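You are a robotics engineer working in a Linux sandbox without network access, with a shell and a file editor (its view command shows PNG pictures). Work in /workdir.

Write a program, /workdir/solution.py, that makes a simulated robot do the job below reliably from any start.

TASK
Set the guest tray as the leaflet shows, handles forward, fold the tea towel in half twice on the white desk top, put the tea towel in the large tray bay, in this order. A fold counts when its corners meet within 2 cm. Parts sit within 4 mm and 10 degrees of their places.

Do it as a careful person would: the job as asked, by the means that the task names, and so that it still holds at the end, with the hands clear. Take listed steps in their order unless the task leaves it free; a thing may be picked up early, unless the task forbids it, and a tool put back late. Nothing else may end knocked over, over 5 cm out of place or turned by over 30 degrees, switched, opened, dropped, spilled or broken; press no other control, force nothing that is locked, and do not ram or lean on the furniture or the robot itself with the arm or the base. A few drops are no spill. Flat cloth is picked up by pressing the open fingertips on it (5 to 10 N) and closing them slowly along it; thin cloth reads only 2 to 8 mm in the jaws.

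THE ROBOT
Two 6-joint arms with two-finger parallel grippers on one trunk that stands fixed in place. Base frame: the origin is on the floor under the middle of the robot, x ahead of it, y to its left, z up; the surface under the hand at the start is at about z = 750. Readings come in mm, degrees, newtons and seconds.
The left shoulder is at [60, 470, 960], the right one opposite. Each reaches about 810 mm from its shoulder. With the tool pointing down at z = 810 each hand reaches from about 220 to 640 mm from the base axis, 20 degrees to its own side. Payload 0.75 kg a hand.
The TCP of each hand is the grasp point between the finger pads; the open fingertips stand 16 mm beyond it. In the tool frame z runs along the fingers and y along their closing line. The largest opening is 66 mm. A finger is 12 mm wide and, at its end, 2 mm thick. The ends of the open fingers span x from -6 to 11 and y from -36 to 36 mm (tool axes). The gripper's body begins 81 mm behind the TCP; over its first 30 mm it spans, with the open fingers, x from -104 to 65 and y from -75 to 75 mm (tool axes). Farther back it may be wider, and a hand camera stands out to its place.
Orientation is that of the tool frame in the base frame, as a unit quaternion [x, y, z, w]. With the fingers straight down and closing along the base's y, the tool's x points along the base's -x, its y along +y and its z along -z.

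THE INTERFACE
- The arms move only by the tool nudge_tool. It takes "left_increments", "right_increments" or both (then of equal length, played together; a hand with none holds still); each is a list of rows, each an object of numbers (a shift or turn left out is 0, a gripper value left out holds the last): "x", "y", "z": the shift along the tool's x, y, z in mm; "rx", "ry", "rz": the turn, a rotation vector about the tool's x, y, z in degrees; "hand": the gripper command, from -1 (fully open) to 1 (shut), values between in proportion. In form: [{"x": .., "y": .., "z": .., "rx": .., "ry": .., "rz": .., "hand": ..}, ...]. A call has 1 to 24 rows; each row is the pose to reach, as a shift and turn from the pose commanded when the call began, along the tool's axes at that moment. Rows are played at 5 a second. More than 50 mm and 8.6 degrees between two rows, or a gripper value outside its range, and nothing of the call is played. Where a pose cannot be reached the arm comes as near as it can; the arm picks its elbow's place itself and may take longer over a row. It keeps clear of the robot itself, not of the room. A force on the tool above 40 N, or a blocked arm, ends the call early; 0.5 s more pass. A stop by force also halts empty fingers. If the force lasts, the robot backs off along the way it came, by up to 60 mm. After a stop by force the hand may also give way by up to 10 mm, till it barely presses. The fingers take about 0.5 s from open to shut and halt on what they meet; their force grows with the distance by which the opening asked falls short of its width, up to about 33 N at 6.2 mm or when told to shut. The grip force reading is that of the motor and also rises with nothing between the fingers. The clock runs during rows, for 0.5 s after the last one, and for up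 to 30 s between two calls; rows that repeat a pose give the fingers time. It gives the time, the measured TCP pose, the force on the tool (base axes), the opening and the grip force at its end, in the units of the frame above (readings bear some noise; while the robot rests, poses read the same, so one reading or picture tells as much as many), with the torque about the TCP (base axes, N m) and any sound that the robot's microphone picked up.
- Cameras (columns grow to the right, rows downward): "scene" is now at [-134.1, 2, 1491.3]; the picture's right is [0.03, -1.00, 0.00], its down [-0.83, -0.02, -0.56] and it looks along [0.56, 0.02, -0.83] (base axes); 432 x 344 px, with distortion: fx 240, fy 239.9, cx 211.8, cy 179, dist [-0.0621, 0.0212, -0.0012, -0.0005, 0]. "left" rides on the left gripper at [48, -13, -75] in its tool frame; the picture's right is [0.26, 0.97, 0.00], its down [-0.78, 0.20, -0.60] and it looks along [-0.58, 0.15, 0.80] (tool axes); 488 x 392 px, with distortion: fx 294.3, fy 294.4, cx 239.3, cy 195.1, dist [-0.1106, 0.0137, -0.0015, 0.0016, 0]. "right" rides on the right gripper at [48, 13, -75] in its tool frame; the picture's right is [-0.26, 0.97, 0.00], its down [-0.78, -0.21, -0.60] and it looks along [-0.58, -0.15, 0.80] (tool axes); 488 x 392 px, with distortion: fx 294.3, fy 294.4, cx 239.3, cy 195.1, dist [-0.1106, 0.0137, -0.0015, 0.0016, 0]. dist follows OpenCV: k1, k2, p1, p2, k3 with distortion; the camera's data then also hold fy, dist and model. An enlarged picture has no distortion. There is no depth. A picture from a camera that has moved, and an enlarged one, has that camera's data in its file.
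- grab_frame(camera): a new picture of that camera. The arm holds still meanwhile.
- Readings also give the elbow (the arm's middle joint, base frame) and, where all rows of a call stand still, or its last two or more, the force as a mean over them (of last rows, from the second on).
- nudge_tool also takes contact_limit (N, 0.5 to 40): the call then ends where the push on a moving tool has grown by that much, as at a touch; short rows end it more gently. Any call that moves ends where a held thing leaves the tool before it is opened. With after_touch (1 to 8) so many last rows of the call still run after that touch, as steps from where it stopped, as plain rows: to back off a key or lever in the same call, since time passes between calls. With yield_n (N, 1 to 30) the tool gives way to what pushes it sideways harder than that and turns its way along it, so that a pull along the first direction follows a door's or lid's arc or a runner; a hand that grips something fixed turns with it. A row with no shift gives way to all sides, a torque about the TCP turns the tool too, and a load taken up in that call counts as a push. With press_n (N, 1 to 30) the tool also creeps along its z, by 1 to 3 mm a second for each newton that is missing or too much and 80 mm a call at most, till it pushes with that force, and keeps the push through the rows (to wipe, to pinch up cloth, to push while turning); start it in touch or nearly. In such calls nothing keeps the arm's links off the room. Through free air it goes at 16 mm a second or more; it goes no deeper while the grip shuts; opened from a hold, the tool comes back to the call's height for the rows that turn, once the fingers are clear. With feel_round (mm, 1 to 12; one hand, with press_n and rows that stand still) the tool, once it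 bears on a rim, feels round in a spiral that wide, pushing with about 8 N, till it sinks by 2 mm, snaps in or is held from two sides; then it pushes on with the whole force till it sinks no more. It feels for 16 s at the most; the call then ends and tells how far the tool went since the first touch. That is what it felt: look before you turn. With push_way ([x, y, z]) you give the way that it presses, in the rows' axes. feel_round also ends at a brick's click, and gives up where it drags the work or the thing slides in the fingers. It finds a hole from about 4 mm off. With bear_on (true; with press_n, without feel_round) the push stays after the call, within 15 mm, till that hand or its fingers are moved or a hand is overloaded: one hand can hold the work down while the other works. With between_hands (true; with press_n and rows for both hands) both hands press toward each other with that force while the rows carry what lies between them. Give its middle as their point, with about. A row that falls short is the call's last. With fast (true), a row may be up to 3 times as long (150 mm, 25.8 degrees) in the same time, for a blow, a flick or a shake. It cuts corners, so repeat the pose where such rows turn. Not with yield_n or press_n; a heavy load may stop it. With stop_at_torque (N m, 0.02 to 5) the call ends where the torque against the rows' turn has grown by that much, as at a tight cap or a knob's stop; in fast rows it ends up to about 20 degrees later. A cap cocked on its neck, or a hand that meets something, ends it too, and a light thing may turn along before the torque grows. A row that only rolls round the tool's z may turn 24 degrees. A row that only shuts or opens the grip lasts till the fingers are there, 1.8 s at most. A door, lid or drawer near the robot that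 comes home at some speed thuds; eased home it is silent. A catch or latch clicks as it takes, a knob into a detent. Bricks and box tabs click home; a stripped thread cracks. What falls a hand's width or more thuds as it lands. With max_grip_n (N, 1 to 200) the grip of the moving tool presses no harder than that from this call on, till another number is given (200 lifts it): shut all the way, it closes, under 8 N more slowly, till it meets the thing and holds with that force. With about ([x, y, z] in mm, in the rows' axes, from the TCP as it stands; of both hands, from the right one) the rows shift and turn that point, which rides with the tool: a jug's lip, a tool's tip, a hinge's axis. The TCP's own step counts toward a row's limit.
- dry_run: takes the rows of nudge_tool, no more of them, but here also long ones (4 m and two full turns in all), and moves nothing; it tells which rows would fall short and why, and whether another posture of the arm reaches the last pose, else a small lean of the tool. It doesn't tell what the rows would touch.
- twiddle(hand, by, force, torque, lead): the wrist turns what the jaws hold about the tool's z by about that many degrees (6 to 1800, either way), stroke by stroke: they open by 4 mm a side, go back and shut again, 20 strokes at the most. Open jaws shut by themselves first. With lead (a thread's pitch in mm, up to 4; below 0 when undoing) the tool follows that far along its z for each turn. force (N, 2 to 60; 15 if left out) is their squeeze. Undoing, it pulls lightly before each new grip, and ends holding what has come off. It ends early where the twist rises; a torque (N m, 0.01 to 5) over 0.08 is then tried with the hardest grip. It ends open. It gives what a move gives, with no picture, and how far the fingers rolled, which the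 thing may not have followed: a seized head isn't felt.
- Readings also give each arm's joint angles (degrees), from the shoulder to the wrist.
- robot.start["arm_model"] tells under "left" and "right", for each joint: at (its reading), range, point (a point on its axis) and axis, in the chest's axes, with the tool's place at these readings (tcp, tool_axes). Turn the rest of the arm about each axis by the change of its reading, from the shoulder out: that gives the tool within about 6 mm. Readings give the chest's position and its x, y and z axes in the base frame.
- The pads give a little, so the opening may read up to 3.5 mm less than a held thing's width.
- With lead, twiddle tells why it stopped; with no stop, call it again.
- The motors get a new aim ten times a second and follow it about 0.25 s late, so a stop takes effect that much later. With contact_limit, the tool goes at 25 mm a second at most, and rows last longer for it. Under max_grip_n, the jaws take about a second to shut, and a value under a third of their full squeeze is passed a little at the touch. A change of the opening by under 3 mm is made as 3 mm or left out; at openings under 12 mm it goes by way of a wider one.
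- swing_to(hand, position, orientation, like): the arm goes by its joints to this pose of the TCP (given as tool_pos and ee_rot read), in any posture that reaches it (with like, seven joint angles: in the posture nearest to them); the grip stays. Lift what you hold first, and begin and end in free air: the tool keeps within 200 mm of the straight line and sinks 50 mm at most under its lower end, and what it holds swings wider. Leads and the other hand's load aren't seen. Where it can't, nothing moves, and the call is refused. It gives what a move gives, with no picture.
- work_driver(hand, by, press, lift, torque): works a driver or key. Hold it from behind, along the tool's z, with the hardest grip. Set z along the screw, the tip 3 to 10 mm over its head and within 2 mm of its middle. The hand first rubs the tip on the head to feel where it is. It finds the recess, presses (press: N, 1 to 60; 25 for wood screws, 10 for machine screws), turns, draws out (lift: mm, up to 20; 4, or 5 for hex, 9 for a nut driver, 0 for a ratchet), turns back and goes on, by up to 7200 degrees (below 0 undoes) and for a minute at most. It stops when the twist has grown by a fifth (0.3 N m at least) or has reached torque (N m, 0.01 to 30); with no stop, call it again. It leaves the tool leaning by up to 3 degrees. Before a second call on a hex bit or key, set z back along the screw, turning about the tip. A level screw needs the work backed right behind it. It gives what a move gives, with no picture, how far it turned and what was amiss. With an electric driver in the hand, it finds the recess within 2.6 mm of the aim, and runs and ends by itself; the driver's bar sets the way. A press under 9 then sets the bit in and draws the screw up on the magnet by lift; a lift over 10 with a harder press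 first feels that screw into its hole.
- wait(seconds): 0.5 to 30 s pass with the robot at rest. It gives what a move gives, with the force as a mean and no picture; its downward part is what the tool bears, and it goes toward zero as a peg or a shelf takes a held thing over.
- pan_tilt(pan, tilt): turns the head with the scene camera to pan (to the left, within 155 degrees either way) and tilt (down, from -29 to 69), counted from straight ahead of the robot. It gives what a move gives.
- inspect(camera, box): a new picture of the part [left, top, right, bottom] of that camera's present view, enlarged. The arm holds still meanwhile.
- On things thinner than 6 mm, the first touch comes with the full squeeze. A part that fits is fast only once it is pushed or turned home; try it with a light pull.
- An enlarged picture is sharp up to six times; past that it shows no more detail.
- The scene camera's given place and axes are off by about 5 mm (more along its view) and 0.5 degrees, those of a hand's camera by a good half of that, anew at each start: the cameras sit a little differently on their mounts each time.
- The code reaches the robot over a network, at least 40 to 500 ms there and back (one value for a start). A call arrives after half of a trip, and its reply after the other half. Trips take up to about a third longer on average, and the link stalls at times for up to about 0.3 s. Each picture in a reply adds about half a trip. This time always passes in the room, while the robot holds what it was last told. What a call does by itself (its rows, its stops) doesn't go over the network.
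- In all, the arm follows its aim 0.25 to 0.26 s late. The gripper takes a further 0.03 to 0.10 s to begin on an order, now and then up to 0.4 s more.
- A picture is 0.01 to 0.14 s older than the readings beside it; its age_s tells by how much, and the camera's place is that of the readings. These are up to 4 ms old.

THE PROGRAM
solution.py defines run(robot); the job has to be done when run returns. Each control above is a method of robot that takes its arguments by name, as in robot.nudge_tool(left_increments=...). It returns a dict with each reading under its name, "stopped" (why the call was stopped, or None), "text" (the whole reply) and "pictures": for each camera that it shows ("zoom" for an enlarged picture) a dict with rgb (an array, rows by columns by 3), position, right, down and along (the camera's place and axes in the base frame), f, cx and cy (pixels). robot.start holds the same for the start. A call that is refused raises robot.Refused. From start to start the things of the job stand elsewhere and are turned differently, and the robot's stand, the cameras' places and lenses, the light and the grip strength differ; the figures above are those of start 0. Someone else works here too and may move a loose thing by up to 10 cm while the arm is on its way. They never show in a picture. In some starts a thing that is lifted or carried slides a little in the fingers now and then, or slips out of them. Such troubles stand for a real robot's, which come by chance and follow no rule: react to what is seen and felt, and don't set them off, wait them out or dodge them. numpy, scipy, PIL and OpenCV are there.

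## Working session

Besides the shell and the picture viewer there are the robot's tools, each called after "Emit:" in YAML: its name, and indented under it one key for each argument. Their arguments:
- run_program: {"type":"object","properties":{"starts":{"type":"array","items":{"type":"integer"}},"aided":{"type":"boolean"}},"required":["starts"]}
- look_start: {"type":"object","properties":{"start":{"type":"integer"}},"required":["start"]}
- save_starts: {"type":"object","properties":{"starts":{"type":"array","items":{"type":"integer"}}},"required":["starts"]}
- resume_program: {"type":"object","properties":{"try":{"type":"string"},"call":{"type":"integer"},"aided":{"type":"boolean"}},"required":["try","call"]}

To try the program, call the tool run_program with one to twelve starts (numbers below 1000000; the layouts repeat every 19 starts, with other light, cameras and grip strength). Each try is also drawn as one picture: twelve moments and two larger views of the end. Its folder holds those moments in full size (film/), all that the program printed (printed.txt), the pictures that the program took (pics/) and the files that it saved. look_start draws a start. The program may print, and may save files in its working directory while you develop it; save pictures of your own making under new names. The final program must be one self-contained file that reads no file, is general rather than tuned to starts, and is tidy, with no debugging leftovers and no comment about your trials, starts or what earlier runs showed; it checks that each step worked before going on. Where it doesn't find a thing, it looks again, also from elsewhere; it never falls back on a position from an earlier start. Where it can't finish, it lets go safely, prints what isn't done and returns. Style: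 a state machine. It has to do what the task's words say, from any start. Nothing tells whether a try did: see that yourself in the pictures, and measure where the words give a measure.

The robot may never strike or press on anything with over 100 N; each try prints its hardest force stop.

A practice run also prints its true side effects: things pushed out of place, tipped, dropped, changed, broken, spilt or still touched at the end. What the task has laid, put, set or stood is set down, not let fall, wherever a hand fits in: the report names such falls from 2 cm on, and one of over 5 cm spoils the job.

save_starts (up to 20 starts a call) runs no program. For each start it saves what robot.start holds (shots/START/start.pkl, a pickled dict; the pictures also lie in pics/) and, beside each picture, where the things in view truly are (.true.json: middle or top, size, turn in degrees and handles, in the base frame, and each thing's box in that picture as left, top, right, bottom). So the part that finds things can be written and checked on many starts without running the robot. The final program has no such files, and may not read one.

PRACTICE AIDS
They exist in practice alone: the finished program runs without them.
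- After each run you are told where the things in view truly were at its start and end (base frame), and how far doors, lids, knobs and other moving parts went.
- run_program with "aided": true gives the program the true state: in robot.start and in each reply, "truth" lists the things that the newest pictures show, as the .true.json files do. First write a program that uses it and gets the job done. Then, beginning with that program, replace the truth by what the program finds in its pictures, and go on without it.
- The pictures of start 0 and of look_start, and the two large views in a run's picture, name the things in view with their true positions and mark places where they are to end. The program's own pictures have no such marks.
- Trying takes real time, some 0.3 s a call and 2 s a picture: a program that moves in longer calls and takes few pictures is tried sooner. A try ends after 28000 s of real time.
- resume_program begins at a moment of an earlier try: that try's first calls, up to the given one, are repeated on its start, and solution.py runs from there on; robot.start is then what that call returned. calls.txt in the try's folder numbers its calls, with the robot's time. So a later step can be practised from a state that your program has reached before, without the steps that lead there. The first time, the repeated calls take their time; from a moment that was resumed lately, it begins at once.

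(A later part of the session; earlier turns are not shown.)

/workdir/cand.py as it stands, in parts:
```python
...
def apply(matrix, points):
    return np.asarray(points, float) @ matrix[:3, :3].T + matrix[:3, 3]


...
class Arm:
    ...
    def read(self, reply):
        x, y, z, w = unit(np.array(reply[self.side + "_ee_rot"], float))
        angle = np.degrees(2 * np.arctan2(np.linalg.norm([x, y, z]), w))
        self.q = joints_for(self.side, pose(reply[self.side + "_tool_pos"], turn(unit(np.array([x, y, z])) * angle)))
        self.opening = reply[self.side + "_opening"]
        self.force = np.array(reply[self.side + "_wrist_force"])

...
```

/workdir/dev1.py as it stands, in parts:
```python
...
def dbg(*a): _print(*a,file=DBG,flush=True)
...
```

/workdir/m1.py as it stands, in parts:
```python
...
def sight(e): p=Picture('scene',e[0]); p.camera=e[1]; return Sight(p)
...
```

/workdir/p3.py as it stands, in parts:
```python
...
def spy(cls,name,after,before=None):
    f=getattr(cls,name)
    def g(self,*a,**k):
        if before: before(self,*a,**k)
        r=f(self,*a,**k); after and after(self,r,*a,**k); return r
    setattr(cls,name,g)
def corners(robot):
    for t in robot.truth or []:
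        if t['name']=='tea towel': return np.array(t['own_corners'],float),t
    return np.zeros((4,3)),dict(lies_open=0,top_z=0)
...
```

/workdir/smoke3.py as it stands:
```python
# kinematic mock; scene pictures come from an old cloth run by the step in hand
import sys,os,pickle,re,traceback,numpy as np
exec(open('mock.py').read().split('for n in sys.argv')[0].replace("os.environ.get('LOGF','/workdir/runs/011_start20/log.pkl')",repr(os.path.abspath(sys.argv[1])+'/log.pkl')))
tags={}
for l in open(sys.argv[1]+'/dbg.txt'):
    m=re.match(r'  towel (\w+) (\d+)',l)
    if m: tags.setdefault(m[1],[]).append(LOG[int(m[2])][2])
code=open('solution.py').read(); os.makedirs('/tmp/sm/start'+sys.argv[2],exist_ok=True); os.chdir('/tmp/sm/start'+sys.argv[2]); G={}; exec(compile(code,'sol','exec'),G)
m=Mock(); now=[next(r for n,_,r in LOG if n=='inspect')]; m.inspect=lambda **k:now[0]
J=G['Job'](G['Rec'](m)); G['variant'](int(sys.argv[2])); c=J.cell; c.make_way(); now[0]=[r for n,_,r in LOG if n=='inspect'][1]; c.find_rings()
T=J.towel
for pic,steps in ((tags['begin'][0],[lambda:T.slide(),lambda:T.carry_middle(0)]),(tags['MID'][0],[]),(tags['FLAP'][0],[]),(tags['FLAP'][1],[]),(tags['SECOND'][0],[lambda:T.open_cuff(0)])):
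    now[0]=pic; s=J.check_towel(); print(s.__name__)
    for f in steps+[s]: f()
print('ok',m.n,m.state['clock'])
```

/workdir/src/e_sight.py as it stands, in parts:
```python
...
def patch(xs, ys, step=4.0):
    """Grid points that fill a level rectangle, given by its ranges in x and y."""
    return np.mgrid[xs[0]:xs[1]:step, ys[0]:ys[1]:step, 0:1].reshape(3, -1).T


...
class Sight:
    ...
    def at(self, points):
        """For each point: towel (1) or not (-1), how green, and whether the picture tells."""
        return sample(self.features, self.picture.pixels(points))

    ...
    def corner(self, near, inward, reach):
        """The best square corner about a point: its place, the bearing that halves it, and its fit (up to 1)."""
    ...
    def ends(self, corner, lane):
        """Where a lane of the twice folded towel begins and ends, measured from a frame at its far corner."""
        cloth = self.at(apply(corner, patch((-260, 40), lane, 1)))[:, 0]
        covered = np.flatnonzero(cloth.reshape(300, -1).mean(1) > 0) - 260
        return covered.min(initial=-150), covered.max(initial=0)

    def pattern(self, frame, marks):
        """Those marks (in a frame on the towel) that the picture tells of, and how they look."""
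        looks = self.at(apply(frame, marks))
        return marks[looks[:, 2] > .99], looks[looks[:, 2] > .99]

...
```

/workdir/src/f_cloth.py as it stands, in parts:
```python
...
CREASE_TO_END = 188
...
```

View /workdir/v/a.png

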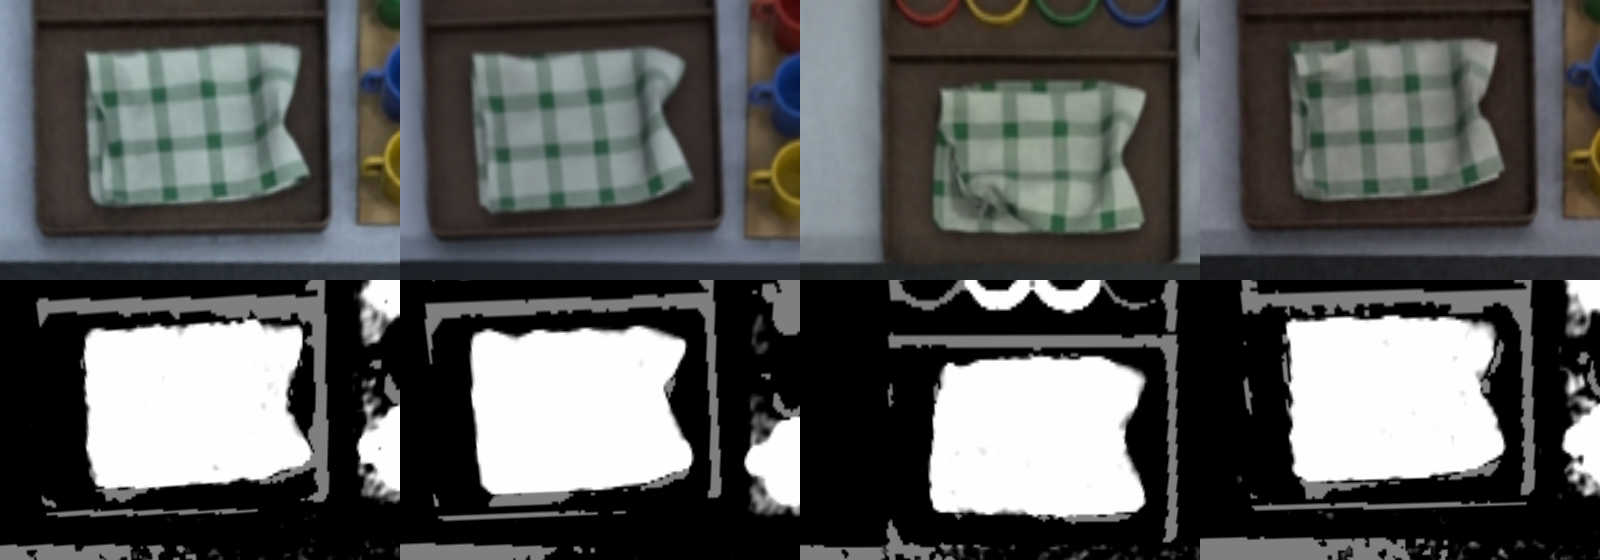

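```bash
cd /workdir && wc -l src/*.py && cat src/e_sight.py
```

```text
  300 src/a_base.py
  489 src/b_vision.py
  237 src/c_cell.py
  224 src/d_parts.py
  134 src/e_sight.py
  328 src/f_cloth.py
  187 src/g_job.py
 1899 total


# ------------------------------------------------------------ seeing the towel

TOWEL_LENGTH, TOWEL_WIDTH = 416.0, 296.0
TOWEL_LEVEL = DESK + 3


def patch(xs, ys, step=4.0):
    """Grid points that fill a level rectangle, given by its ranges in x and y."""
    return np.mgrid[xs[0]:xs[1]:step, ys[0]:ys[1]:step, 0:1].reshape(3, -1).T


def level_frame(point, degrees):
    """A level frame on the towel, with its x along this bearing."""
    return pose(point * LEVEL + TOWEL_LEVEL * UP, turn([0, 0, degrees]))


class Sight:
    """A picture read as cloth: the towel is warmer in tone than the desk, and its stripes are green."""

    def __init__(self, picture):
        self.picture = picture
        red, green, blue = np.moveaxis(np.log(cv2.GaussianBlur(picture.rgb, (0, 0), .7) + 6), -1, 0)
        warmth, stripes = green - blue, green - red
        lit = (green > np.percentile(green, 85) - .7) & (picture.clear > .99)
        desk = lit & (abs(warmth - np.percentile(warmth[lit], 15)) < .04)
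        warmth, stripes = warmth - np.median(warmth[desk]), stripes - np.median(stripes[desk])
        cloth = np.clip((warmth - np.maximum(.5 * stripes, -1.5 * stripes - .02) - .068) / .04, -1, 1)
        told = ((green > np.median(green[desk]) - 1.1) | (stripes > .15)) * picture.clear
        self.features = np.dstack([cloth, np.clip(stripes / .12, 0, 2), np.ones_like(cloth)]) * told[..., None]

    def at(self, points):
        """For each point: towel (1) or not (-1), how green, and whether the picture tells."""
        return sample(self.features, self.picture.pixels(points))

    def outline(self, low=SEARCH_LOW, high=SEARCH_HIGH):
        """Points round the largest striped patch within a box."""
        points = self.picture.plan(TOWEL_LEVEL, low, high, 1.5)[0]
        cloth, stripes, _ = np.moveaxis(self.at(points), -1, 0)
        mask = cv2.morphologyEx((cloth > 0).astype(np.uint8), cv2.MORPH_OPEN, np.ones((3, 3), np.uint8))
        contours = cv2.findContours(mask, cv2.RETR_EXTERNAL, cv2.CHAIN_APPROX_NONE)[0]
        for contour in sorted(contours, key=cv2.contourArea, reverse=True):
            inside = cv2.drawContours(np.zeros_like(mask), [contour], 0, 1, cv2.FILLED) > 0
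            if cv2.contourArea(contour) > 4000 and np.mean(stripes[inside] > .4) > .15:
                return points[contour[:, 0, 1], contour[:, 0, 0]]
        raise Lost("the towel is not to be seen")

    def corner(self, near, inward, reach):
        """The best square corner about a point: its place, the bearing that halves it, and its fit (up to 1)."""
        places = near + np.c_[square_of_shifts(reach, 1), np.zeros((2 * reach + 1) ** 2)]
        along, across = np.arange(3, 42, 4.)[:, None, None], np.array([1.5, 4, 7])[:, None]
        rated = []
        for halving in inward + np.arange(-30, 31, 5):
            a, b = heading([halving - 45, halving + 45])
            fits = 0
            for side in (1, -1):
                probes = np.vstack([(along + side * 3) * u + side * across * v for u, v in ((a, b), (b, a))])
                fits = fits + side * self.at(places[:, None] + probes.reshape(-1, 3))[..., 0].mean(1) / 2
            rated.append((fits.max(), places[fits > fits.max() - .01].mean(0), halving))
        fit, place, halving = max(rated, key=lambda entry: entry[0])
        return place, halving, fit

    def ends(self, corner, lane):
        """Where a lane of the twice folded towel begins and ends, measured from a frame at its far corner."""
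        cloth = self.at(apply(corner, patch((-260, 40), lane, 1)))[:, 0]
        covered = np.flatnonzero(cloth.reshape(300, -1).mean(1) > 0) - 260
        return covered.min(initial=-150), covered.max(initial=0)

    def pattern(self, frame, marks):
        """Those marks (in a frame on the towel) that the picture tells of, and how they look."""
        looks = self.at(apply(frame, marks))
        return marks[looks[:, 2] > .99], looks[looks[:, 2] > .99]

    def match(self, pattern, frame, ahead=(-18, 18), aside=18, swing=4):
        """Slide a frame to where the picture shows a pattern best; gives the frame and the fit (up to 1)."""
        marks, looks = pattern
        middle = pose(marks.mean(0))
        shifts, angles = patch((ahead[0], ahead[1] + 1), (-aside, aside + 1), 4), np.arange(-swing, swing + .1, 2)
        for _ in range(2):
            rated = []
            for angle in angles:
                turned = apply(spun(middle, angle) @ inverse(middle), marks)
                seen = self.at(apply(frame, shifts[:, None] + turned))
                fits = (np.exp(-2 * ((seen - looks) ** 2).sum(-1)) + .5 * (1 - seen[..., 2])).mean(1)
                rated.append((fits.max(), shifts[np.argmax(fits)], angle))
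            fit, shift, angle = max(rated, key=lambda entry: entry[0])
            shifts, angles = shift + patch((-3, 3.1), (-3, 3.1), 1), angle + np.arange(-1.5, 1.6, .25)
        return frame @ pose(shift) @ spun(middle, angle) @ inverse(middle), fit


class Shape:
    """How the towel lies. Its frame is at the near left corner, with x along the left edge."""

    def __init__(self, sight):
        self.sight, outline = sight, sight.outline()
        guess = (cv2.minAreaRect(outline[:, :2].astype(np.float32))[2] + 45) % 90 - 45
        near, far = (sight.corner(outline[np.argmax(outline @ heading(guess + outward))], guess + outward + 180, 10)[0]
                     for outward in (135, 45))
        self.frame, self.length = level_frame(near, bearing(far - near)), np.linalg.norm(far - near)
        self.outline = apply(inverse(self.frame), outline)
        self.width = -self.outline[:, 1].min()
        self.area = cv2.contourArea(self.outline[:, :2].astype(np.float32))
        self.bearing, self.along, self.left = bearing(far - near), self.frame[:3, 0], self.frame[:3, 1]

    def point(self, along, across):
        """The point so far along the left edge, and so far in from it."""
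        return apply(self.frame, (along, -across, 0))

    def measures(self, length, width, within):
        """Whether the outline is a rectangle of about this size."""
        return (abs(self.length - length) < within and abs(self.width - width) < within
                and self.area > .9 * (length - within / 2) * (width - within / 2))

    def near_end(self, across):
        """How far along lies the near end, so far in from the left edge."""
        lane = self.outline[abs(self.outline[:, 1] + across) < 6, 0]
        return np.median(lane[lane < lane.min() + 8])

    def right_edge(self, along):
        """How far in from the left edge lies the right one, so far along."""
        lane = -self.outline[abs(self.outline[:, 0] - along) < 12, 1]
        return np.median(lane[lane > lane.max() - 8])

    def flap(self, way):
        """The corner of the near (-1) or far (1) flap, if it sticks out past the crease, and its inward bearing."""
        inward, waist = 58 if way > 0 else 110, min(map(self.right_edge, self.length / 2 + np.arange(-40, 41, 10)))
        half = self.outline[way * (self.outline[:, 0] - self.length / 2) > -10]
        if -half[:, 1].min() < waist + 17:
            return None
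        half = half[half[:, 1] < half[:, 1].min() + 12]
        tip = apply(self.frame, half[np.argmin(half @ heading(inward))])
        place, halving, fit = self.sight.corner(tip, self.bearing + inward, 12)
        return (place, halving) if fit > .6 else None
```

```bash
cd /workdir && cat src/f_cloth.py
```

```text
# ---------------------------------------------------------- handling the towel

TIPS = np.array([2.7, 0.0, 16.0])  # between the fingertips, in the tool frame
NARROW_GRIPPER = gripper_points(34)
TOWEL_BOX = box_corners((200, 100), (790, 650), DESK + 10)
PINCH_FORCE = 7

# The first fold. An arc: its radius, how far past the crease and how high it peaks, and its slack.
# An aim: where the fingertips end, from the spot that the cloth in them is to cover (along, left, up).
MIDDLE_SHIFT = 18  # of the first pinch, toward the far end
MIDDLE_ARC, MIDDLE_AIM = (128, 0, 154, -10), (-1, -16, 7)
FLAP_ARCS = {1: (132, 35, 150, -12), -1: (135, 35, 150, 8)}
FLAP_AIMS = {1: (-5, -16, 15), -1: (8, 3, 15)}
BRUSH_HEIGHT = 8.5  # of the fingertip that strokes the far corner flat

# The second fold.
END_PINCH = (64, 44, -3)  # in from the open side, opening, outer finger in from the end
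TWO_PLIES = (2.65, 5.2)  # what the jaws read on a double edge
END_LIFT, END_BULGE = 262, 21  # the end is raised so high, and brought down in a bow so deep
END_OVERSHOOT, END_HEIGHT = 18, 13  # where it is let go
TOP_BODY = patch((55, 175), (-125, -12))  # the part of the top ply that is watched
TOP_AIM = (6, -5)  # where its corner belongs, from the corner below
CREASE_TO_END = 188
CUFF_FIT = .82  # stripes at the end that match worse than this are turned under
CUFF_LANES = ((100, -25), (50, 10), (90, 0))  # strokes that open a cuff: in from the open side, and bearing

# The way to the tray.
BAY_PINCH, BAY_LIFT = 53, 105
TOP_CORNER = patch((14, 100), (-100, -8), 3)
SQUARE_PACKET = (202, 12, -.5)  # with its corners together: top ply's length, next ply's overhang, and slant
CREEP_LIMITS = (4, 12)  # creep of the top ply that calls for a first and a second stroke


class ClothHand:
    """The moves of a hand that works cloth with its fingertips."""

    def __init__(self, cell, arm):
        self.cell, self.arm = cell, arm

    def tips(self):
        return apply(self.arm.tool(), TIPS)

    def yaw(self):
        return bearing(self.arm.tool()[:3, 1]) - 90

    def reach(self, point, yaw, toward=None, tilt=np.zeros(3)):
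        """Pose with the fingertips on a point, leaning toward a bearing no more than the arm and the wall need."""
        toward = bearing(point - SHOULDER[self.arm.side]) if toward is None else toward
        upright = turn(np.cross(tilt, UP)) @ tool_pose(point, yaw, 0)[:3, :3]
        front = max(self.cell.wall() - 14, point[0] + 22)
        for lean in sorted(range(-20, 60), key=abs):
            rotation = turn(-lean * heading(toward + 90)) @ upright
            tool = raised(pose(point - rotation @ TIPS, rotation), 4.6 * abs(rotation[2, 0]) + abs(rotation[2, 1]))
            q = self.arm.solve(tool)
            clear = apply(tool, NARROW_GRIPPER)[:, 0].max() < front
            if q is not None and q[2] > 34 and self.arm.margin(tool) > 0 and clear:
                return tool
        raise Trouble("a place on the towel is out of reach")

    def flat_reach(self, point, yaw):
        """Like `reach`, with both fingertips at one height."""
        facing_out = abs(wrap(yaw - bearing(point - SHOULDER[self.arm.side]))) < 90
        return self.reach(point, yaw, yaw if facing_out else yaw + 180)

    def push_way(self):
        """The way to press, in the tool's axes, so that the soft arm bears straight down."""
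        arm = self.arm
        slopes = np.array([apply(arm.tool(arm.q + .1 * step), TIPS) - self.tips() for step in np.eye(6)])
        give = slopes.T @ (np.array([.15, .15, .125, .5, .5, .5]) * slopes[:, 2])
        return (-unit(give) @ arm.tool()[:3, :3]).tolist()

    def press(self, tool, opening, force):
        """Come down on the cloth with open fingers."""
        arm = self.arm
        self.cell.travel(arm, raised(tool, 35))
        arm.jaws(opening, opening, max_grip_n=200)
        arm.line(raised(tool, 8))
        arm.line(raised(tool, 1.5), 6)
        arm.settle(apply(tool, TIPS) + 1.5 * UP, TIPS, 1.5, 1)
        arm.jaws(*[opening] * 8, press_n=force, push_way=self.push_way())

    def pinch(self, point, height, yaw, opening, drift=0.0):
        self.press(self.flat_reach(point * LEVEL + (DESK + height) * UP, yaw), opening, PINCH_FORCE)
        try:
            self.gather(drift)
        except Slip:
            self.gather(drift)
        self.check_hold()

    def gather(self, drift):
        """Close the fingers slowly along the cloth; with a drift of a half, one of them stays where it is."""
        openings = np.linspace(self.arm.opening, 0, round(self.arm.opening / 4) + 1)
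        self.arm.jaws(*openings, 0, 0, drift=drift, press_n=PINCH_FORCE, push_way=self.push_way())

    def check_hold(self):
        if self.arm.opening < .6:
            raise Trouble("the fingers hold no cloth")

    def lead(self, tools, speed=14.0, **options):
        """Lead the fingertips on a smooth path through these poses."""
        tools = [self.arm.tool()] + tools
        first = tools[0][:3, :3]
        knots = np.array([np.r_[apply(tool, TIPS), turn_vector(tool[:3, :3] @ first.T)] for tool in tools])
        marks = np.r_[0, np.cumsum(np.linalg.norm(np.diff(knots, axis=0), axis=1) + .01)]
        path = PchipInterpolator(marks / marks[-1], knots)

        def tool_at(t):
            rotation = turn(path(t)[3:]) @ first
            return pose(path(t)[:3] - rotation @ TIPS, rotation)

        self.arm.follow(tool_at, speed, **options)

    def carry(self, tools, speed=14.0):
        self.lead(tools, speed)
        self.check_hold()

    def lift(self, height):
        tool = raised(self.arm.tool(), height)
        self.lead([tool if self.arm.ease(tool) > 8 else self.reach(self.tips() + height * UP, self.yaw())], 10)

    def release(self):
        self.arm.jaws(16, 32, 32)
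        self.lift(35)

    def draw(self, point, shift, yaw, opening, force):
        """Draw the top ply along by the friction of the fingertips."""
        self.press(self.flat_reach(point, yaw), opening, force)
        self.lead([self.flat_reach(self.tips() + shift, yaw)], 6, press_n=force, push_way=self.push_way())
        self.lift(35)

    def arc(self, start, start_yaw, end, end_yaw, way, arc):
        """Poses that take a pinched edge over a crease that lies across `way`; the second is the peak."""
        radius, peak_in, height, slack = arc
        crease = end * LEVEL + DESK * UP - radius * way
        back = (start - crease) @ way
        aside, turning = (start - crease) * LEVEL - back * way, wrap(start_yaw - end_yaw)
        stations = (((back + peak_in) / 2, .57 * height + 4, .75), (peak_in, height + 6, .5),
                    (.574 * (radius + slack), .819 * (radius + slack) + 4, .28),
                    (.883 * (radius + slack), .47 * (radius + slack) + 4, .1), (radius, end[2] - DESK, 0))
        return [self.reach(crease + out * way + up * UP + share * aside, end_yaw + share * turning)
                for out, up, share in stations]

    def sweep(self, point, way, opening, lean, back, ahead, height):
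        """Slip the hindmost fingertip under a cuff that lies toward `back` of a point, and turn it over."""
        yaw = bearing(way) - 90

        def station(out, up):
            tool = self.reach(point * LEVEL + (out + opening / 2) * way + (DESK + up) * UP, yaw, tilt=lean * way)
            tip = apply(tool, [(x, -np.sign(tool[:3, 1] @ way) * opening / 2, 16) for x in (-1.8, 7.5)])
            return pose((point + out * way - tip.mean(0)) * LEVEL + (DESK + up - tip[:, 2].min()) * UP) @ tool

        if self.tips()[2] > DESK + 100:
            self.cell.travel(self.arm, station(-back, height + 35))
        self.arm.jaws(*np.linspace(self.arm.opening, opening, 4)[1:], opening)
        self.lead([station(-back, height + 22), station(-back, height + 2)], 7)
        self.lead([station(-back / 2, height), station(0, height + 1), station(ahead / 2, height + 8),
                   station(ahead + 5, height + 16), station(ahead + 10, height + 45)], 6)


class Towel:
    """Folds the towel with the left hand: lengthwise by its middle and its two flaps, then across."""

    def __init__(self, cell):
        self.cell, self.hand = cell, ClothHand(cell, cell.arms["left"])
        self.view = self.outline = self.shape = self.flat = None

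    def look(self, box=TOWEL_BOX):
        return Sight(self.cell.zoom(box))

    def survey(self):
        """See how the towel lies, with both arms out of the way; None once it has reached the tray."""
        self.cell.make_way()
        self.view = self.look(box_corners((200, -200), (790, 650), DESK + 10))
        self.outline = self.view.outline()
        if self.outline[:, 1].mean() < self.cell.tray()[1, 3] + TRAY_HALF[1]:
            return None
        self.shape = Shape(self.look(box_corners(self.outline.min(0) - 30, self.outline.max(0) + 30, DESK + 10)))
        if self.shape.measures(TOWEL_LENGTH, TOWEL_WIDTH, 22):
            self.flat = self.shape
        return self.shape

    def lies_in_bay(self):
        """Whether all of the towel shows within the large bay."""
        return (abs(apply(inverse(self.cell.tray()), self.outline)[:, :2] + [RINGS_TO_BAY - 10, 0]) < [108, 145]).all()

    def wanted_shift(self):
        """How far the flat towel should be drawn forward and to the left, to lie clear of the robot and the tray."""
        tray_side = self.cell.tray()[1, 3] + TRAY_HALF[1]
        ahead = max(278 - self.shape.point(self.shape.length - TOWEL_LENGTH + 4, 0)[0], 0)
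        return np.array([ahead, np.clip(tray_side + 30 - self.outline[:, 1].min(), 0, .6 * ahead), 0])

    def slide(self):
        """Draw the flat towel forward by its far end, under the open fingertips."""
        shape, shift = self.shape, self.wanted_shift()
        start = shape.point(shape.length - 35, shape.width / 2 - .5 * wrap(bearing(shift) - shape.bearing))
        self.hand.draw(start - 2 * UP, shift, shape.bearing, 66, 3)

    def carry_middle(self, attempt):
        """Carry the middle of the right edge onto the left edge; the two ends trail as flaps."""
        hand, shape = self.hand, self.shape
        middle = shape.length / 2 + MIDDLE_SHIFT
        left_edge = np.vstack([patch((-12, 200), (-70, 12), 5), patch((200, 300), (-30, 12), 5)])
        pattern = shape.sight.pattern(shape.frame, left_edge)
        hand.pinch(shape.point(middle, shape.right_edge(middle) - 8), 1, shape.bearing, 24 + 4 * attempt)
        start, yaw, frame = hand.tips(), hand.yaw(), shape.frame
        aim = np.array(MIDDLE_AIM) + (apply(inverse(frame), start)[0], 0, 0)
        for stations in (slice(2), slice(2, None)):
            frame, fit = self.look().match(pattern, frame)
            if fit < .65 and hand.tips()[2] < DESK + 20:
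                raise Trouble("the towel is not where it was")
            arc = hand.arc(start, yaw, apply(frame, aim), bearing(frame[:3, 0]), frame[:3, 1], MIDDLE_ARC)
            hand.carry(arc[stations])
        hand.release()

    def lay_flap(self, way, attempt):
        """Lay the corner of the near (-1) or far (1) flap on the corner below it."""
        hand, shape, opening = self.hand, self.shape, 25 + way + 2 * attempt
        corner, inward = shape.flap(way)
        view = hand.flat_reach(corner + 10 * heading(inward) - 22 * heading(inward - 90), inward - 90)
        self.cell.travel(hand.arm, raised(view, 55))
        hand.arm.jaws(40, 40)
        seen, halving, fit = Sight(self.cell.photo(hand.arm)).corner(corner, inward, 12)
        if fit > .7:
            corner, inward = seen, halving
        hand.pinch(corner + (opening / 2 - 2) * heading(inward), 1, inward - 90, opening)
        end = apply(shape.frame, np.array(FLAP_AIMS[way]) + (shape.length * (way > 0), 0, 0))
        stations = hand.arc(hand.tips(), inward - 90, end, shape.bearing - 42 * way, shape.left, FLAP_ARCS[way])
        hand.carry(stations[:2])
        hand.carry(stations[2:])
        if way > 0:
            outward = heading(hand.yaw() + 90)
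            hand.sweep(hand.tips() + 14 * outward, outward, 32, 0, 30, 10, BRUSH_HEIGHT)
        else:
            hand.release()

    def fold_across(self, attempt):
        """Lay the near end of the strip on its far end, and lay it again while the picture shows it off."""
        hand, shape = self.hand, self.shape
        across, opening, inset = END_PINCH
        opening, yaw = opening + (0, -2, 4, 8)[attempt], shape.bearing - 90
        near, far = shape.near_end(across), self.flat.length + 3
        pattern = shape.sight.pattern(shape.frame, patch((far - 70, far + 16), (-170, 16), 5))
        hand.pinch(shape.point(near + inset + opening / 2, across), 3, yaw, opening)
        start = hand.tips() * LEVEL + DESK * UP
        if hand.arm.opening > TWO_PLIES[0]:
            hand.carry([hand.reach(start + 10 * shape.along + 80 * UP, yaw)], 10)
        if not TWO_PLIES[0] < hand.arm.opening < TWO_PLIES[1]:
            hand.lead([hand.reach(start - .15 * (hand.tips()[2] - DESK) * shape.along + 8 * UP, yaw)], 8)
            raise Trouble("the fingers did not get both plies")
        taken, aside = near + inset + opening, 0
        lift = []
        for again in range(3):
            hand.carry(lift + [hand.reach(start + 25 * shape.along + (END_LIFT - taken) * UP, yaw)], 10)
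            corner = self.look().match(pattern, shape.frame, (-150, 30), 32, 10)[0] @ pose((far, 0, 0))
            end, along = apply(corner, (END_OVERSHOOT - taken, aside - across, END_HEIGHT)), corner[:3, 0]
            rise, bow = hand.tips() - end + 27 * UP, END_BULGE * (.75 * along + .66 * UP)
            descent = [hand.reach(end + share * rise + np.sin(np.pi * share ** .8) * bow, bearing(along) - 90)
                       for share in (.7, .45, .2, 0)]
            hand.carry(descent, 10)
            ahead, left, _ = self.top_miss(corner)
            if again == 2 or abs(ahead) < 10 and abs(left) < 8:
                break
            taken, aside, lift = taken + .8 * ahead, aside - .8 * left, descent[2::-1]
        hand.sweep(hand.tips(), along, 66, 8, 33, 40, 9)

    def top_miss(self, corner):
        """How far the top ply's corner lies from where it should: roughly by the crease, finely by the stripes."""
        sight, flat, goal = self.look(), self.flat, corner @ pose((*TOP_AIM, 10), turn([0, 180, 0]))
        rough = np.clip(2 * (sight.ends(corner, (-120, -30))[0] + CREASE_TO_END), -16, 40)
        seen, fit = sight.match(flat.sight.pattern(flat.frame, TOP_BODY), goal, (-rough - 24, -rough + 24), 24, 8)
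        return (seen - goal)[:3, 3] @ corner[:3, :3] * (fit > .7)

    def has_cuff(self):
        """Whether some of the packet's far end fails to show the ply that should lie on top."""
        shape, flat = self.shape, self.flat
        frame = raised(shape.frame, 10) @ pose((shape.length - 10, 0, 0), turn([0, 180, 0]))
        frame, _ = shape.sight.match(flat.sight.pattern(flat.frame, TOP_BODY), frame, (-24, 24), 16, 6)
        ends = (flat.sight.pattern(flat.frame, patch((6, 56), lane, 3)) for lane in ((-66, -6), (-130, -75)))
        return min(shape.sight.match(end, frame, (-8, 8), 8, 4)[1] for end in ends) < CUFF_FIT

    def open_cuff(self, attempt):
        shape, (across, slant) = self.shape, CUFF_LANES[attempt]
        way = heading(max(shape.bearing + slant, -28))
        self.hand.sweep(shape.point(shape.length - 50, across), way, 0, 20, 45, 45, 9)

    def pat_corners(self):
        """Press the four stacked corners lightly down."""
        hand, shape = self.hand, self.shape
        hand.press(hand.flat_reach(shape.point(shape.length - 14, 14) + 2 * UP, shape.bearing - 45), 22, 3)
        hand.lift(35)

    def move_to_bay(self, attempt):
        """Lead the packet by its crease over the tray's rim, and lay it in the large bay."""
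        hand, shape, tray = self.hand, self.shape, self.cell.tray()
        across, opening, way = shape.width / 2, min(BAY_PINCH + 4 * attempt, 66), -tray[:3, 1]
        yaw, last = shape.bearing - 90, bearing(tray[:3, 0])
        hand.pinch(shape.point(shape.near_end(across) + opening / 2 - 5, across), 7, yaw, opening, .46)
        start = hand.tips()
        rim, end = apply(tray, [(-RINGS_TO_BAY - 15, 190, 0), (-RINGS_TO_BAY, -66, 0)])

        def station(point, height, share):
            return hand.reach(point * LEVEL + (DESK + height) * UP, yaw + share * (last - yaw))

        hand.carry([station(start, BAY_LIFT / 2, 0), station(start + 10 * way, BAY_LIFT, .05)], 8)
        hand.carry([station(rim + .6 * (start - rim) * [0, 1, 0], BAY_LIFT, .6), station(rim, BAY_LIFT, 1)], 8)
        hand.carry([station(end - 58 * way, BAY_LIFT, 1)], 8)
        hand.carry([station(end - 26 * way, .55 * BAY_LIFT, 1), station(end, 16, 1)], 8)
        self.cell.touch_tray(1)
        hand.arm.jaws(10, 20, 20)
        hand.arm.line(hand.arm.tool() @ pose((0, 0, -45)), 8)

    def creep(self):
        """A frame at the top corner of the packet in the bay, and how far that corner has crept off the lowest."""
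        along, flip = bearing(self.cell.tray()[:3, 1]), pose(rotation=turn([0, 180, 0]))
        guess = level_frame(self.outline[np.argmax(self.outline @ heading(along + 45))], along) @ pose((-8, 0, 9))
        top, fit = self.view.match(self.flat.sight.pattern(self.flat.frame, TOP_CORNER), guess @ flip, (-22, 22), 18, 8)
        corner = top @ flip
        crease, end = self.view.ends(corner, (-30, -10))
        longer, overhang, slant = np.array([-crease, end, spin_between(guess, corner)]) - SQUARE_PACKET
        return corner, np.array([longer, .55 * overhang + 1.3 * slant, 0]) * (fit > .8)

    def square_up(self):
        """Draw the top ply back over the lowest one; those between follow it part of the way."""
        corner, creep = self.creep()
        shift = corner[:3, :3] @ np.clip(-creep, (-12, -14, 0), (22, 6, 0))
        self.hand.draw(apply(corner, (-40, -22, -3)), shift, bearing(corner[:3, 0]) - 135, 0, 1)
```

```bash
cd /workdir && cat src/g_job.py && cat m8.py && cat mk.sh && cat p3.py
```

```text
# --------------------------------------------------------- the state machine

MOST_TROUBLES, MOST_ATTEMPTS = 10, 4
CORNER_GAP = 20
HEAD_VIEWS = ((-14, 52), (14, 52), (0, 60), (0, 46))
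TASKS = ("setting the tray", "folding the towel", "putting the towel in the large bay")


class Job:
    """Each state does one step, and names the state that comes next."""

    def __init__(self, robot):
        self.cell = Cell(robot)
        self.world, self.parts, self.towel = self.cell.world, Parts(self.cell), Towel(self.cell)
        self.mishaps = (Trouble, robot.Refused, ValueError)
        self.troubles, self.attempts, self.checkpoint = 0, Counter(), self.survey
        self.done = dict.fromkeys(TASKS, False)

    def attempt(self, step):
        """How often a step has been tried before; it is given up after a few."""
        self.attempts[step] += 1
        if self.attempts[step] > MOST_ATTEMPTS:
            raise GiveUp(f"{step} did not work")
        return self.attempts[step] - 1

    def survey(self):
        cell = self.cell
        cell.make_way()
        cell.find_rings()
        cell.find_leaflet()
        cell.find_things(self.world.holders + self.world.cups)
        for arm in cell.arms.values():
            cell.make_way(arm)
            cell.calibrate(arm)
        return self.check_tray

    def look_elsewhere(self):
        attempt = self.attempt("looking from elsewhere")
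        if self.checkpoint == self.check_tray:
            self.cell.search_by_hand()
        if self.checkpoint != self.check_tray or not all(thing.found for thing in self.world.things):
            self.cell.turn_head(*HEAD_VIEWS[attempt])
        return self.checkpoint

    def check_tray(self):
        parts, holders = self.parts, self.world.holders
        self.checkpoint = self.check_tray
        self.cell.check_things()
        for thing in holders + self.world.cups:
            if not thing.found:
                raise Lost(f"the {thing} is not to be seen")
        self.done[TASKS[0]] = parts.all_set()
        if self.done[TASKS[0]]:
            return self.check_towel
        if any(map(self.world.lies, holders + self.world.cups)):
            return self.stand_up
        return self.set_cup if all(map(parts.is_set, holders)) else self.set_holder

    def stand_up(self):
        fallen = next(filter(self.world.lies, self.world.holders + self.world.cups))
        self.parts.hop(fallen, self.parts.free_spot(fallen))
        return self.check_tray

    def set_holder(self):
        parts = self.parts
        for holder in self.world.holders:
            if not parts.is_set(holder):
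                cup = self.world.cup_in(holder)
                parts.hop(cup or holder, parts.free_spot(cup) if cup else parts.place_in_ring(holder))
                return self.set_holder
        return self.check_tray

    def set_cup(self):
        parts, world = self.parts, self.world
        placed = [world.cup_in(holder) for holder in world.holders]
        if all(placed) or not all(map(parts.is_set, world.holders)):
            return self.check_tray
        seat = world.foot(world.holders[placed.index(None)]) * LEVEL + (TRAY_FLOOR + CUP_SEAT) * UP
        free = [cup for cup in world.cups if cup not in placed]
        parts.hop(min(free, key=lambda cup: np.linalg.norm(world.foot(cup) - seat)), pose(seat))
        return self.set_cup

    def check_towel(self):
        towel, self.checkpoint = self.towel, self.check_towel
        shape = towel.survey()
        if towel.flat is None:
            raise Lost("the towel is not to be seen lying open")
        if shape is None:
            return self.check_bay
        self.done[TASKS[1]] = shape.length < TOWEL_LENGTH / 2 + 50 and shape.width < TOWEL_WIDTH / 2 + 50
        if self.done[TASKS[1]]:
            if self.attempts["opening the cuff"] < len(CUFF_LANES) and towel.has_cuff():
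                return self.open_cuff
            return self.move_to_bay if self.attempts["patting"] else self.pat_corners
        if shape is towel.flat:
            too_near = towel.wanted_shift()[0] > 16 and not self.attempts["sliding"]
            return self.slide_towel if too_near else self.carry_middle
        if shape.length > TOWEL_LENGTH - 50 and shape.width < TOWEL_WIDTH - 50:
            return self.lay_near_flap if shape.flap(-1) else self.lay_far_flap if shape.flap(1) else self.fold_across
        raise GiveUp("the towel is crumpled")

    def slide_towel(self):
        self.attempt("sliding")
        self.towel.slide()
        return self.check_towel

    def carry_middle(self):
        self.towel.carry_middle(self.attempt("carrying the towel's middle over"))
        return self.check_towel

    def lay_far_flap(self):
        self.towel.lay_flap(1, self.attempt("laying the far corner"))
        return self.check_towel

    def lay_near_flap(self):
        self.towel.lay_flap(-1, self.attempt("laying the near corner"))
        return self.check_towel

    def fold_across(self):
        self.towel.fold_across(self.attempt("the second fold"))
        return self.check_towel

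    def open_cuff(self):
        self.towel.open_cuff(self.attempt("opening the cuff"))
        return self.check_towel

    def pat_corners(self):
        self.attempt("patting")
        self.towel.pat_corners()
        return self.check_towel

    def move_to_bay(self):
        self.cell.touch_tray(4)
        self.cell.check_things()
        self.towel.move_to_bay(self.attempt("moving the towel to the tray"))
        return self.check_towel

    def check_bay(self):
        self.cell.check_things()
        self.done[TASKS[0]], self.done[TASKS[2]] = self.parts.all_set(), self.towel.lies_in_bay()
        if not self.done[TASKS[2]]:
            return None
        creep, strokes = np.linalg.norm(self.towel.creep()[1]), self.attempts["squaring up"]
        self.done[TASKS[1]] = creep < CORNER_GAP
        return self.square_up if strokes < len(CREEP_LIMITS) and creep > CREEP_LIMITS[strokes] else None

    def square_up(self):
        self.attempt("squaring up")
        self.towel.square_up()
        self.cell.touch_tray(1)
        return self.check_towel

    def let_go(self):
        """Put down whatever a hand holds, and lift both hands clear."""
        with suppress(*self.mishaps):
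            self.parts.put_aside()
        for arm in self.cell.arms.values():
            with suppress(*self.mishaps):
                if arm.opening < 64:
                    arm.jaws(*[32 if arm.opening < 12 else 66] * 3)
                if arm.tool()[2, 3] < DESK + 110:
                    arm.line(arm.within_reach(raised(arm.tool(), 45)), 12)

    def recover(self, trouble):
        self.troubles += 1
        self.let_go()
        self.cell.touch_tray(3)
        if self.troubles >= MOST_TROUBLES or isinstance(trouble, GiveUp):
            return None
        return self.look_elsewhere if isinstance(trouble, Lost) else self.checkpoint

    def run(self):
        state = self.survey
        while state:
            try:
                state = state()
            except self.mishaps as trouble:
                print(f"{state.__name__}: {trouble}")
                state = self.recover(trouble)
        left = [task for task in TASKS if not self.done[task]]
        print("Not done: " + ", ".join(left) if left else "All done.")


def run(robot):
    Job(robot).run()
exec(open('m1.py').read().replace('final_v1','cand'))
class C: pass
rows=[]
for k,e in DS.items():
  for n in ('bay','bay2'):
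    if n not in e or 'flat' not in e or not e['tray']: continue
    T=Towel.__new__(Towel); T.cell=C(); T.cell.tray=lambda:pose(rotation=turn([0,0,e['tray']['yaw']+90])); T.flat=shape(k,'flat'); T.view=sight(e[n]); T.outline=T.view.outline(np.array([200,-200.]),np.array([470,200.]))
    F,cr=T.creep(); c=e[n][2]; rows.append((k+n[3:].replace('2','b'),*((c[0]-c[3])@F[:3,:3])[:2],*cr[:2],*apply(inverse(F),c[0])[:2]))
for sel in (lambda k:k[-1]!='b' and k<'042',lambda k:k[-1]!='b' and '042'<k<'049',lambda k:k[-1]!='b' and k>'049',lambda k:k[-1]=='b'):
    a=np.array([r[1:] for r in rows if sel(r[0])]); a=a[abs(a[:,:2]).max(1)<35]; e=a[:,2:4]-a[:,:2]; print(len(a),'true',a[:,:2].mean(0),a[:,:2].std(0),'err',e.mean(0),e.std(0),'nofit',(a[:,2:4]==0).all(1).sum(),'c0 in frame',a[:,4:].mean(0),a[:,4:].std(0))
print([(r[0],*np.round(r[1:5]).astype(int).tolist()) for r in rows if r[0][-1]=='b'])
print([(r[0],*np.round(r[1:5]).astype(int).tolist()) for r in rows if r[0][-1]!='b' and np.hypot(r[3]-r[1],r[4]-r[2])>8.5])
bad=[r[0] for r in rows if r[0][-1]!='b' and r[3]-r[1]>25][:4]; ims=[]
for k in bad:
    s=sight(DS[k]['bay']); p,rgb,_=s.picture.plan(757,(200,-200),(480,200),1); f=s.at(p); ims.append(np.vstack([np.clip(rgb*1.4,0,255)[::-1,::-1,::-1],np.dstack([(f[...,0]+1)*127]*3)[::-1,::-1]]))
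if ims: cv2.imwrite('v/a.png',np.hstack(ims).astype(np.uint8))
cd /workdir; cat src/[a-z]_*.py dev1.py "$@" > solution.py; python3 names.py; date
import os
NUMBER=int(os.getcwd().split('start')[-1]) if 'start' in os.getcwd() else 0
def spy(cls,name,after,before=None):
    f=getattr(cls,name)
    def g(self,*a,**k):
        if before: before(self,*a,**k)
        r=f(self,*a,**k); after and after(self,r,*a,**k); return r
    setattr(cls,name,g)
def corners(robot):
    for t in robot.truth or []:
        if t['name']=='tea towel': return np.array(t['own_corners'],float),t
    return np.zeros((4,3)),dict(lies_open=0,top_z=0)
SEEN=[]
def seen(T,r,*a):
    c,t=corners(T.cell.robot); dbg('  towel',len(LOG)-1,c.astype(int).tolist(),t['lies_open'],t['top_z']); SEEN.append((len(LOG)-1,r.picture.camera,c)); pickle.dump(SEEN,open('seen.pkl','wb'))
spy(Towel,'look',seen)
def surveyed(T,s):
    c,t=corners(T.cell.robot)
    dbg('SURVEY',len(LOG)-1,c.astype(int).tolist(),'BAY' if s is None else f'{s.length:.0f}x{s.width:.0f}/{s.area/s.length/s.width:.2f} at {s.frame[:2,3]} {s.bearing:.0f}')
spy(Towel,'survey',surveyed)
spy(Sight,'match',lambda s,r,p,f,*a:dbg('    match',(inverse(f)@r[0])[:2,3],'%.1f fit %.2f'%(bearing((inverse(f)@r[0])[:3,0]),r[1])))
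spy(ClothHand,'press',lambda s,r,t,*a:dbg('    pressed',len(LOG)-1,s.tips()-apply(t,TIPS),'roll %.1f'%np.degrees(s.arm.tool()[2,1])))
spy(ClothHand,'check_hold',None,lambda s:dbg('    hold',len(LOG)-1,s.tips(),s.arm.opening))
spy(ClothHand,'pinch',lambda s,r,*a:dbg('    closed',s.arm.opening))
for n in 'slide carry_middle lay_flap fold_across open_cuff pat_corners move_to_bay'.split(): spy(Towel,n,None,lambda s,*a,n=n:dbg('STEP',n,*[x for x in a if np.isscalar(x)]))
def towel_only(J):
    def survey():
        c=J.cell; c.make_way(); c.find_rings(); c.find_leaflet(); c.calibrate(c.arms['left']); c.world.x[c.world.arm['left'][12]]-=1.9; return J.check_towel
    J.survey=survey; J.cell.check_things=lambda:None; J.parts.all_set=lambda:True
spy(Towel,'top_miss',lambda s,r,c:dbg('  MISS',r[:2],'drag',0,'c3',apply(inverse(c),corners(s.cell.robot)[0][3])[:2]))
def stage(H,*a,**k):
    if STAGE: 
        H.cell.robot.grab_frame(camera='scene'); c=corners(H.cell.robot)[0]; u=unit((c.mean(0)-H.tips())*LEVEL); dbg('  STAGE',STAGE[0],*['(%d,%d)'%(round(w@u),round(w@np.cross(UP,u))) for w in c[:3]-c[3]])
STAGE=[]
spy(Towel,'move_to_bay',lambda *a:STAGE.clear(),lambda *a:STAGE.append('B'))
def variant(k): pass
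def main(robot):
    J=Job(robot); towel_only(J); variant(NUMBER); J.run(); J.cell.make_way(); J.towel.look(box_corners((200,-200),(790,650)))
    c,t=corners(robot); dbg('END',c.astype(int).tolist(),robot.clock); print('gap',round(max(np.linalg.norm((a-b)[:2]) for a in c for b in c)))
```

```bash
cd /workdir && cat ed.py && python3 - <<'E'
exec(open('ed.py').read())
import re
s=open('src/e_sight.py').read()
a=s.index('    def ends(self, corner, lane):'); b=s.index('    def pattern(self, frame, marks):')
s=s[:a]+'''    def cover(self, corner, lane):
        """Where a lane of the twice folded towel shows cloth, and where none, from a frame at its far corner."""
        cloth = self.at(apply(corner, patch((-260, 40), lane, 1)))[:, 0].reshape(300, -1).mean(1)
        return np.flatnonzero(cloth > 0) - 260, np.flatnonzero(cloth < 0) - 260

'''+s[b:]
open('src/e_sight.py','w').write(s)
s=open('src/f_cloth.py').read()
s=s.replace("(sight.ends(corner, (-120, -30))[0] + CREASE_TO_END)","(sight.cover(corner, (-120, -30))[0].min(initial=-150) + CREASE_TO_END)")
s=s.replace("""        crease, end = self.view.ends(corner, (-30, -10))
""","""        bare = self.view.cover(corner, (-30, -10))[1]
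        crease, end = bare[bare < -150].max(initial=-260) + 1, bare[bare > -20].min(initial=40) - 1
""")
open('src/f_cloth.py','w').write(s)
E
cat src/[a-z]_*.py > cand.py; OMP_NUM_THREADS=1 python3 m8.py; awk 'length>120' cand.py
```

```text
def sub(f,a,b):
    f='/workdir/'+f; s=open(f).read(); assert s.count(a)==1,(f,a,s.count(a)); open(f,'w').write(s.replace(a,b))
def between(f,a,b,new):
    f='/workdir/'+f; s=open(f).read(); assert s.count(a)==1,(f,a,s.count(a)); i=s.index(a); j=s.index(b,i) if b else len(s); open(f,'w').write(s[:i]+new+s[j:])
A,B,C,D,E,F,G='src/a_base.py src/b_vision.py src/c_cell.py src/d_parts.py src/e_sight.py src/f_cloth.py src/g_job.py'.split()
54 true [-2.7  5.3] [5.6 5.3] err [ 1.  -0.3] [3.1 3.8] nofit 0 c0 in frame [1.5 2.8] [3.4 3.3]
23 true [0.3 4.7] [7.  5.2] err [-0.2 -0.2] [3.8 3. ] nofit 0 c0 in frame [1.4 3.6] [3.1 3.3]
12 true [-2.7  5.9] [4.5 4.2] err [ 0.5 -0.4] [2.6 3.7] nofit 0 c0 in frame [2.5 0.9] [2.4 5.3]
12 true [19.9  2.4] [6.6 3.9] err [-10.7  -5. ] [3.6 4.2] nofit 0 c0 in frame [2.9 1.4] [2.2 5.5]
[('049/609b', 30, 0, 14, -3), ('049/610b', 19, 0, 9, -2), ('049/611b', 23, 3, 10, -4), ('049/612b', 5, 5, 2, 1), ('049/614b', 26, 4, 11, -5), ('049/615b', 11, 7, 5, -5), ('049/618b', 24, -1, 13, -1), ('049/619b', 22, -7, 9, -4), ('049/620b', 22, 8, 9, 6), ('049/621b', 18, 4, 10, -6), ('049/623b', 23, 2, 12, -3), ('049/626b', 15, 4, 6, -4)]
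[('037/466', 52, -10, 22, 2), ('037/467', -3, 12, -4, 3), ('038/473', -12, 17, -5, 11), ('039/495', -16, 7, -6, 4), ('039/500', -44, -6, -8, 3), ('039/506', -15, 3, -14, 14), ('040/517', -1, 14, 0, 4), ('041/534', 1, 48, -6, -5), ('041/540', -7, 1, -2, 9), ('041/542', 10, -5, 5, 2), ('042/555', -20, 18, -9, 11)]
```

```bash
cd /workdir && cat > p9.py <<'E'
def crept(T,r):
    c=corners(T.cell.robot)[0]; dbg('  CREEP est',r[1][:2],'true',*['(%d,%d)'%tuple(((w-c[3])@r[0][:3,:3])[:2]) for w in c[:3]],'z',c[:,2].astype(int),'gap',round(max(np.linalg.norm((a-b)[:2]) for a in c for b in c)),round(max(np.linalg.norm(a-b) for a in c for b in c)))
spy(Towel,'creep',crept)
E
sh mk.sh p3.py p9.py; cat dev1.py | head -60; OMP_NUM_THREADS=1 timeout 300 python3 smoke3.py runs/022_start207 576 2>&1 | tail -15
```

```text
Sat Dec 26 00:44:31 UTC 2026

import pickle, time
LOG = []
class Rec:
    def __init__(s, robot): s.r = robot; s.start = robot.start; s.Refused = robot.Refused; LOG.append(('start', {}, robot.start)); s.truth = robot.start.get('truth'); s.clock=0
    def __getattr__(s, n):
        def f(**k):
            r = getattr(s.r, n)(**k); LOG.append((n, k, r))
            if r.get('truth'): s.truth = r['truth']
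            s.clock=r.get('clock',s.clock)
            return r
        return f
np.set_printoptions(linewidth=200, suppress=True, precision=1)
DBG=open('dbg.txt','w')
_print=print
def dbg(*a): _print(*a,file=DBG,flush=True)
def print(*a): dbg('PRINT',len(LOG)-1,*a); _print(*[str(v)[:100] for v in a])
_learn=World.learn
def learn(self,picture,*a,**k):
    self.reset(self.jitter,0,JITTER_SPREAD); c0=self.frames(picture,self.x)[0]; r=_learn(self,picture,*a,**k)
    d=np.eye(4) if c0 is None else inverse(c0)@self.frames(picture,self.x)[0]
    dbg('   learn',len(LOG)-1,picture.name,len(r[0]),'missed',[str(m) for m in r[1]],'jump',d[:3,3],turn_vector(d),'jit',np.round(abs(self.x[self.jitter]/JITTER_SPREAD).max(),1)); return r
World.learn=learn
def run(robot):
    t = time.time()
    try: main(Rec(robot))
    except Exception as e:
        import traceback; dbg(traceback.format_exc()); print('CRASH',repr(e))
    finally:
        pickle.dump(LOG, open('log.pkl', 'wb')); print('real', round(time.time() - t), 'cpu', round(time.process_time()))
carry_middle
lay_near_flap
lay_near_flap
fold_across
pat_corners
ok 83 226.09999999999638
```

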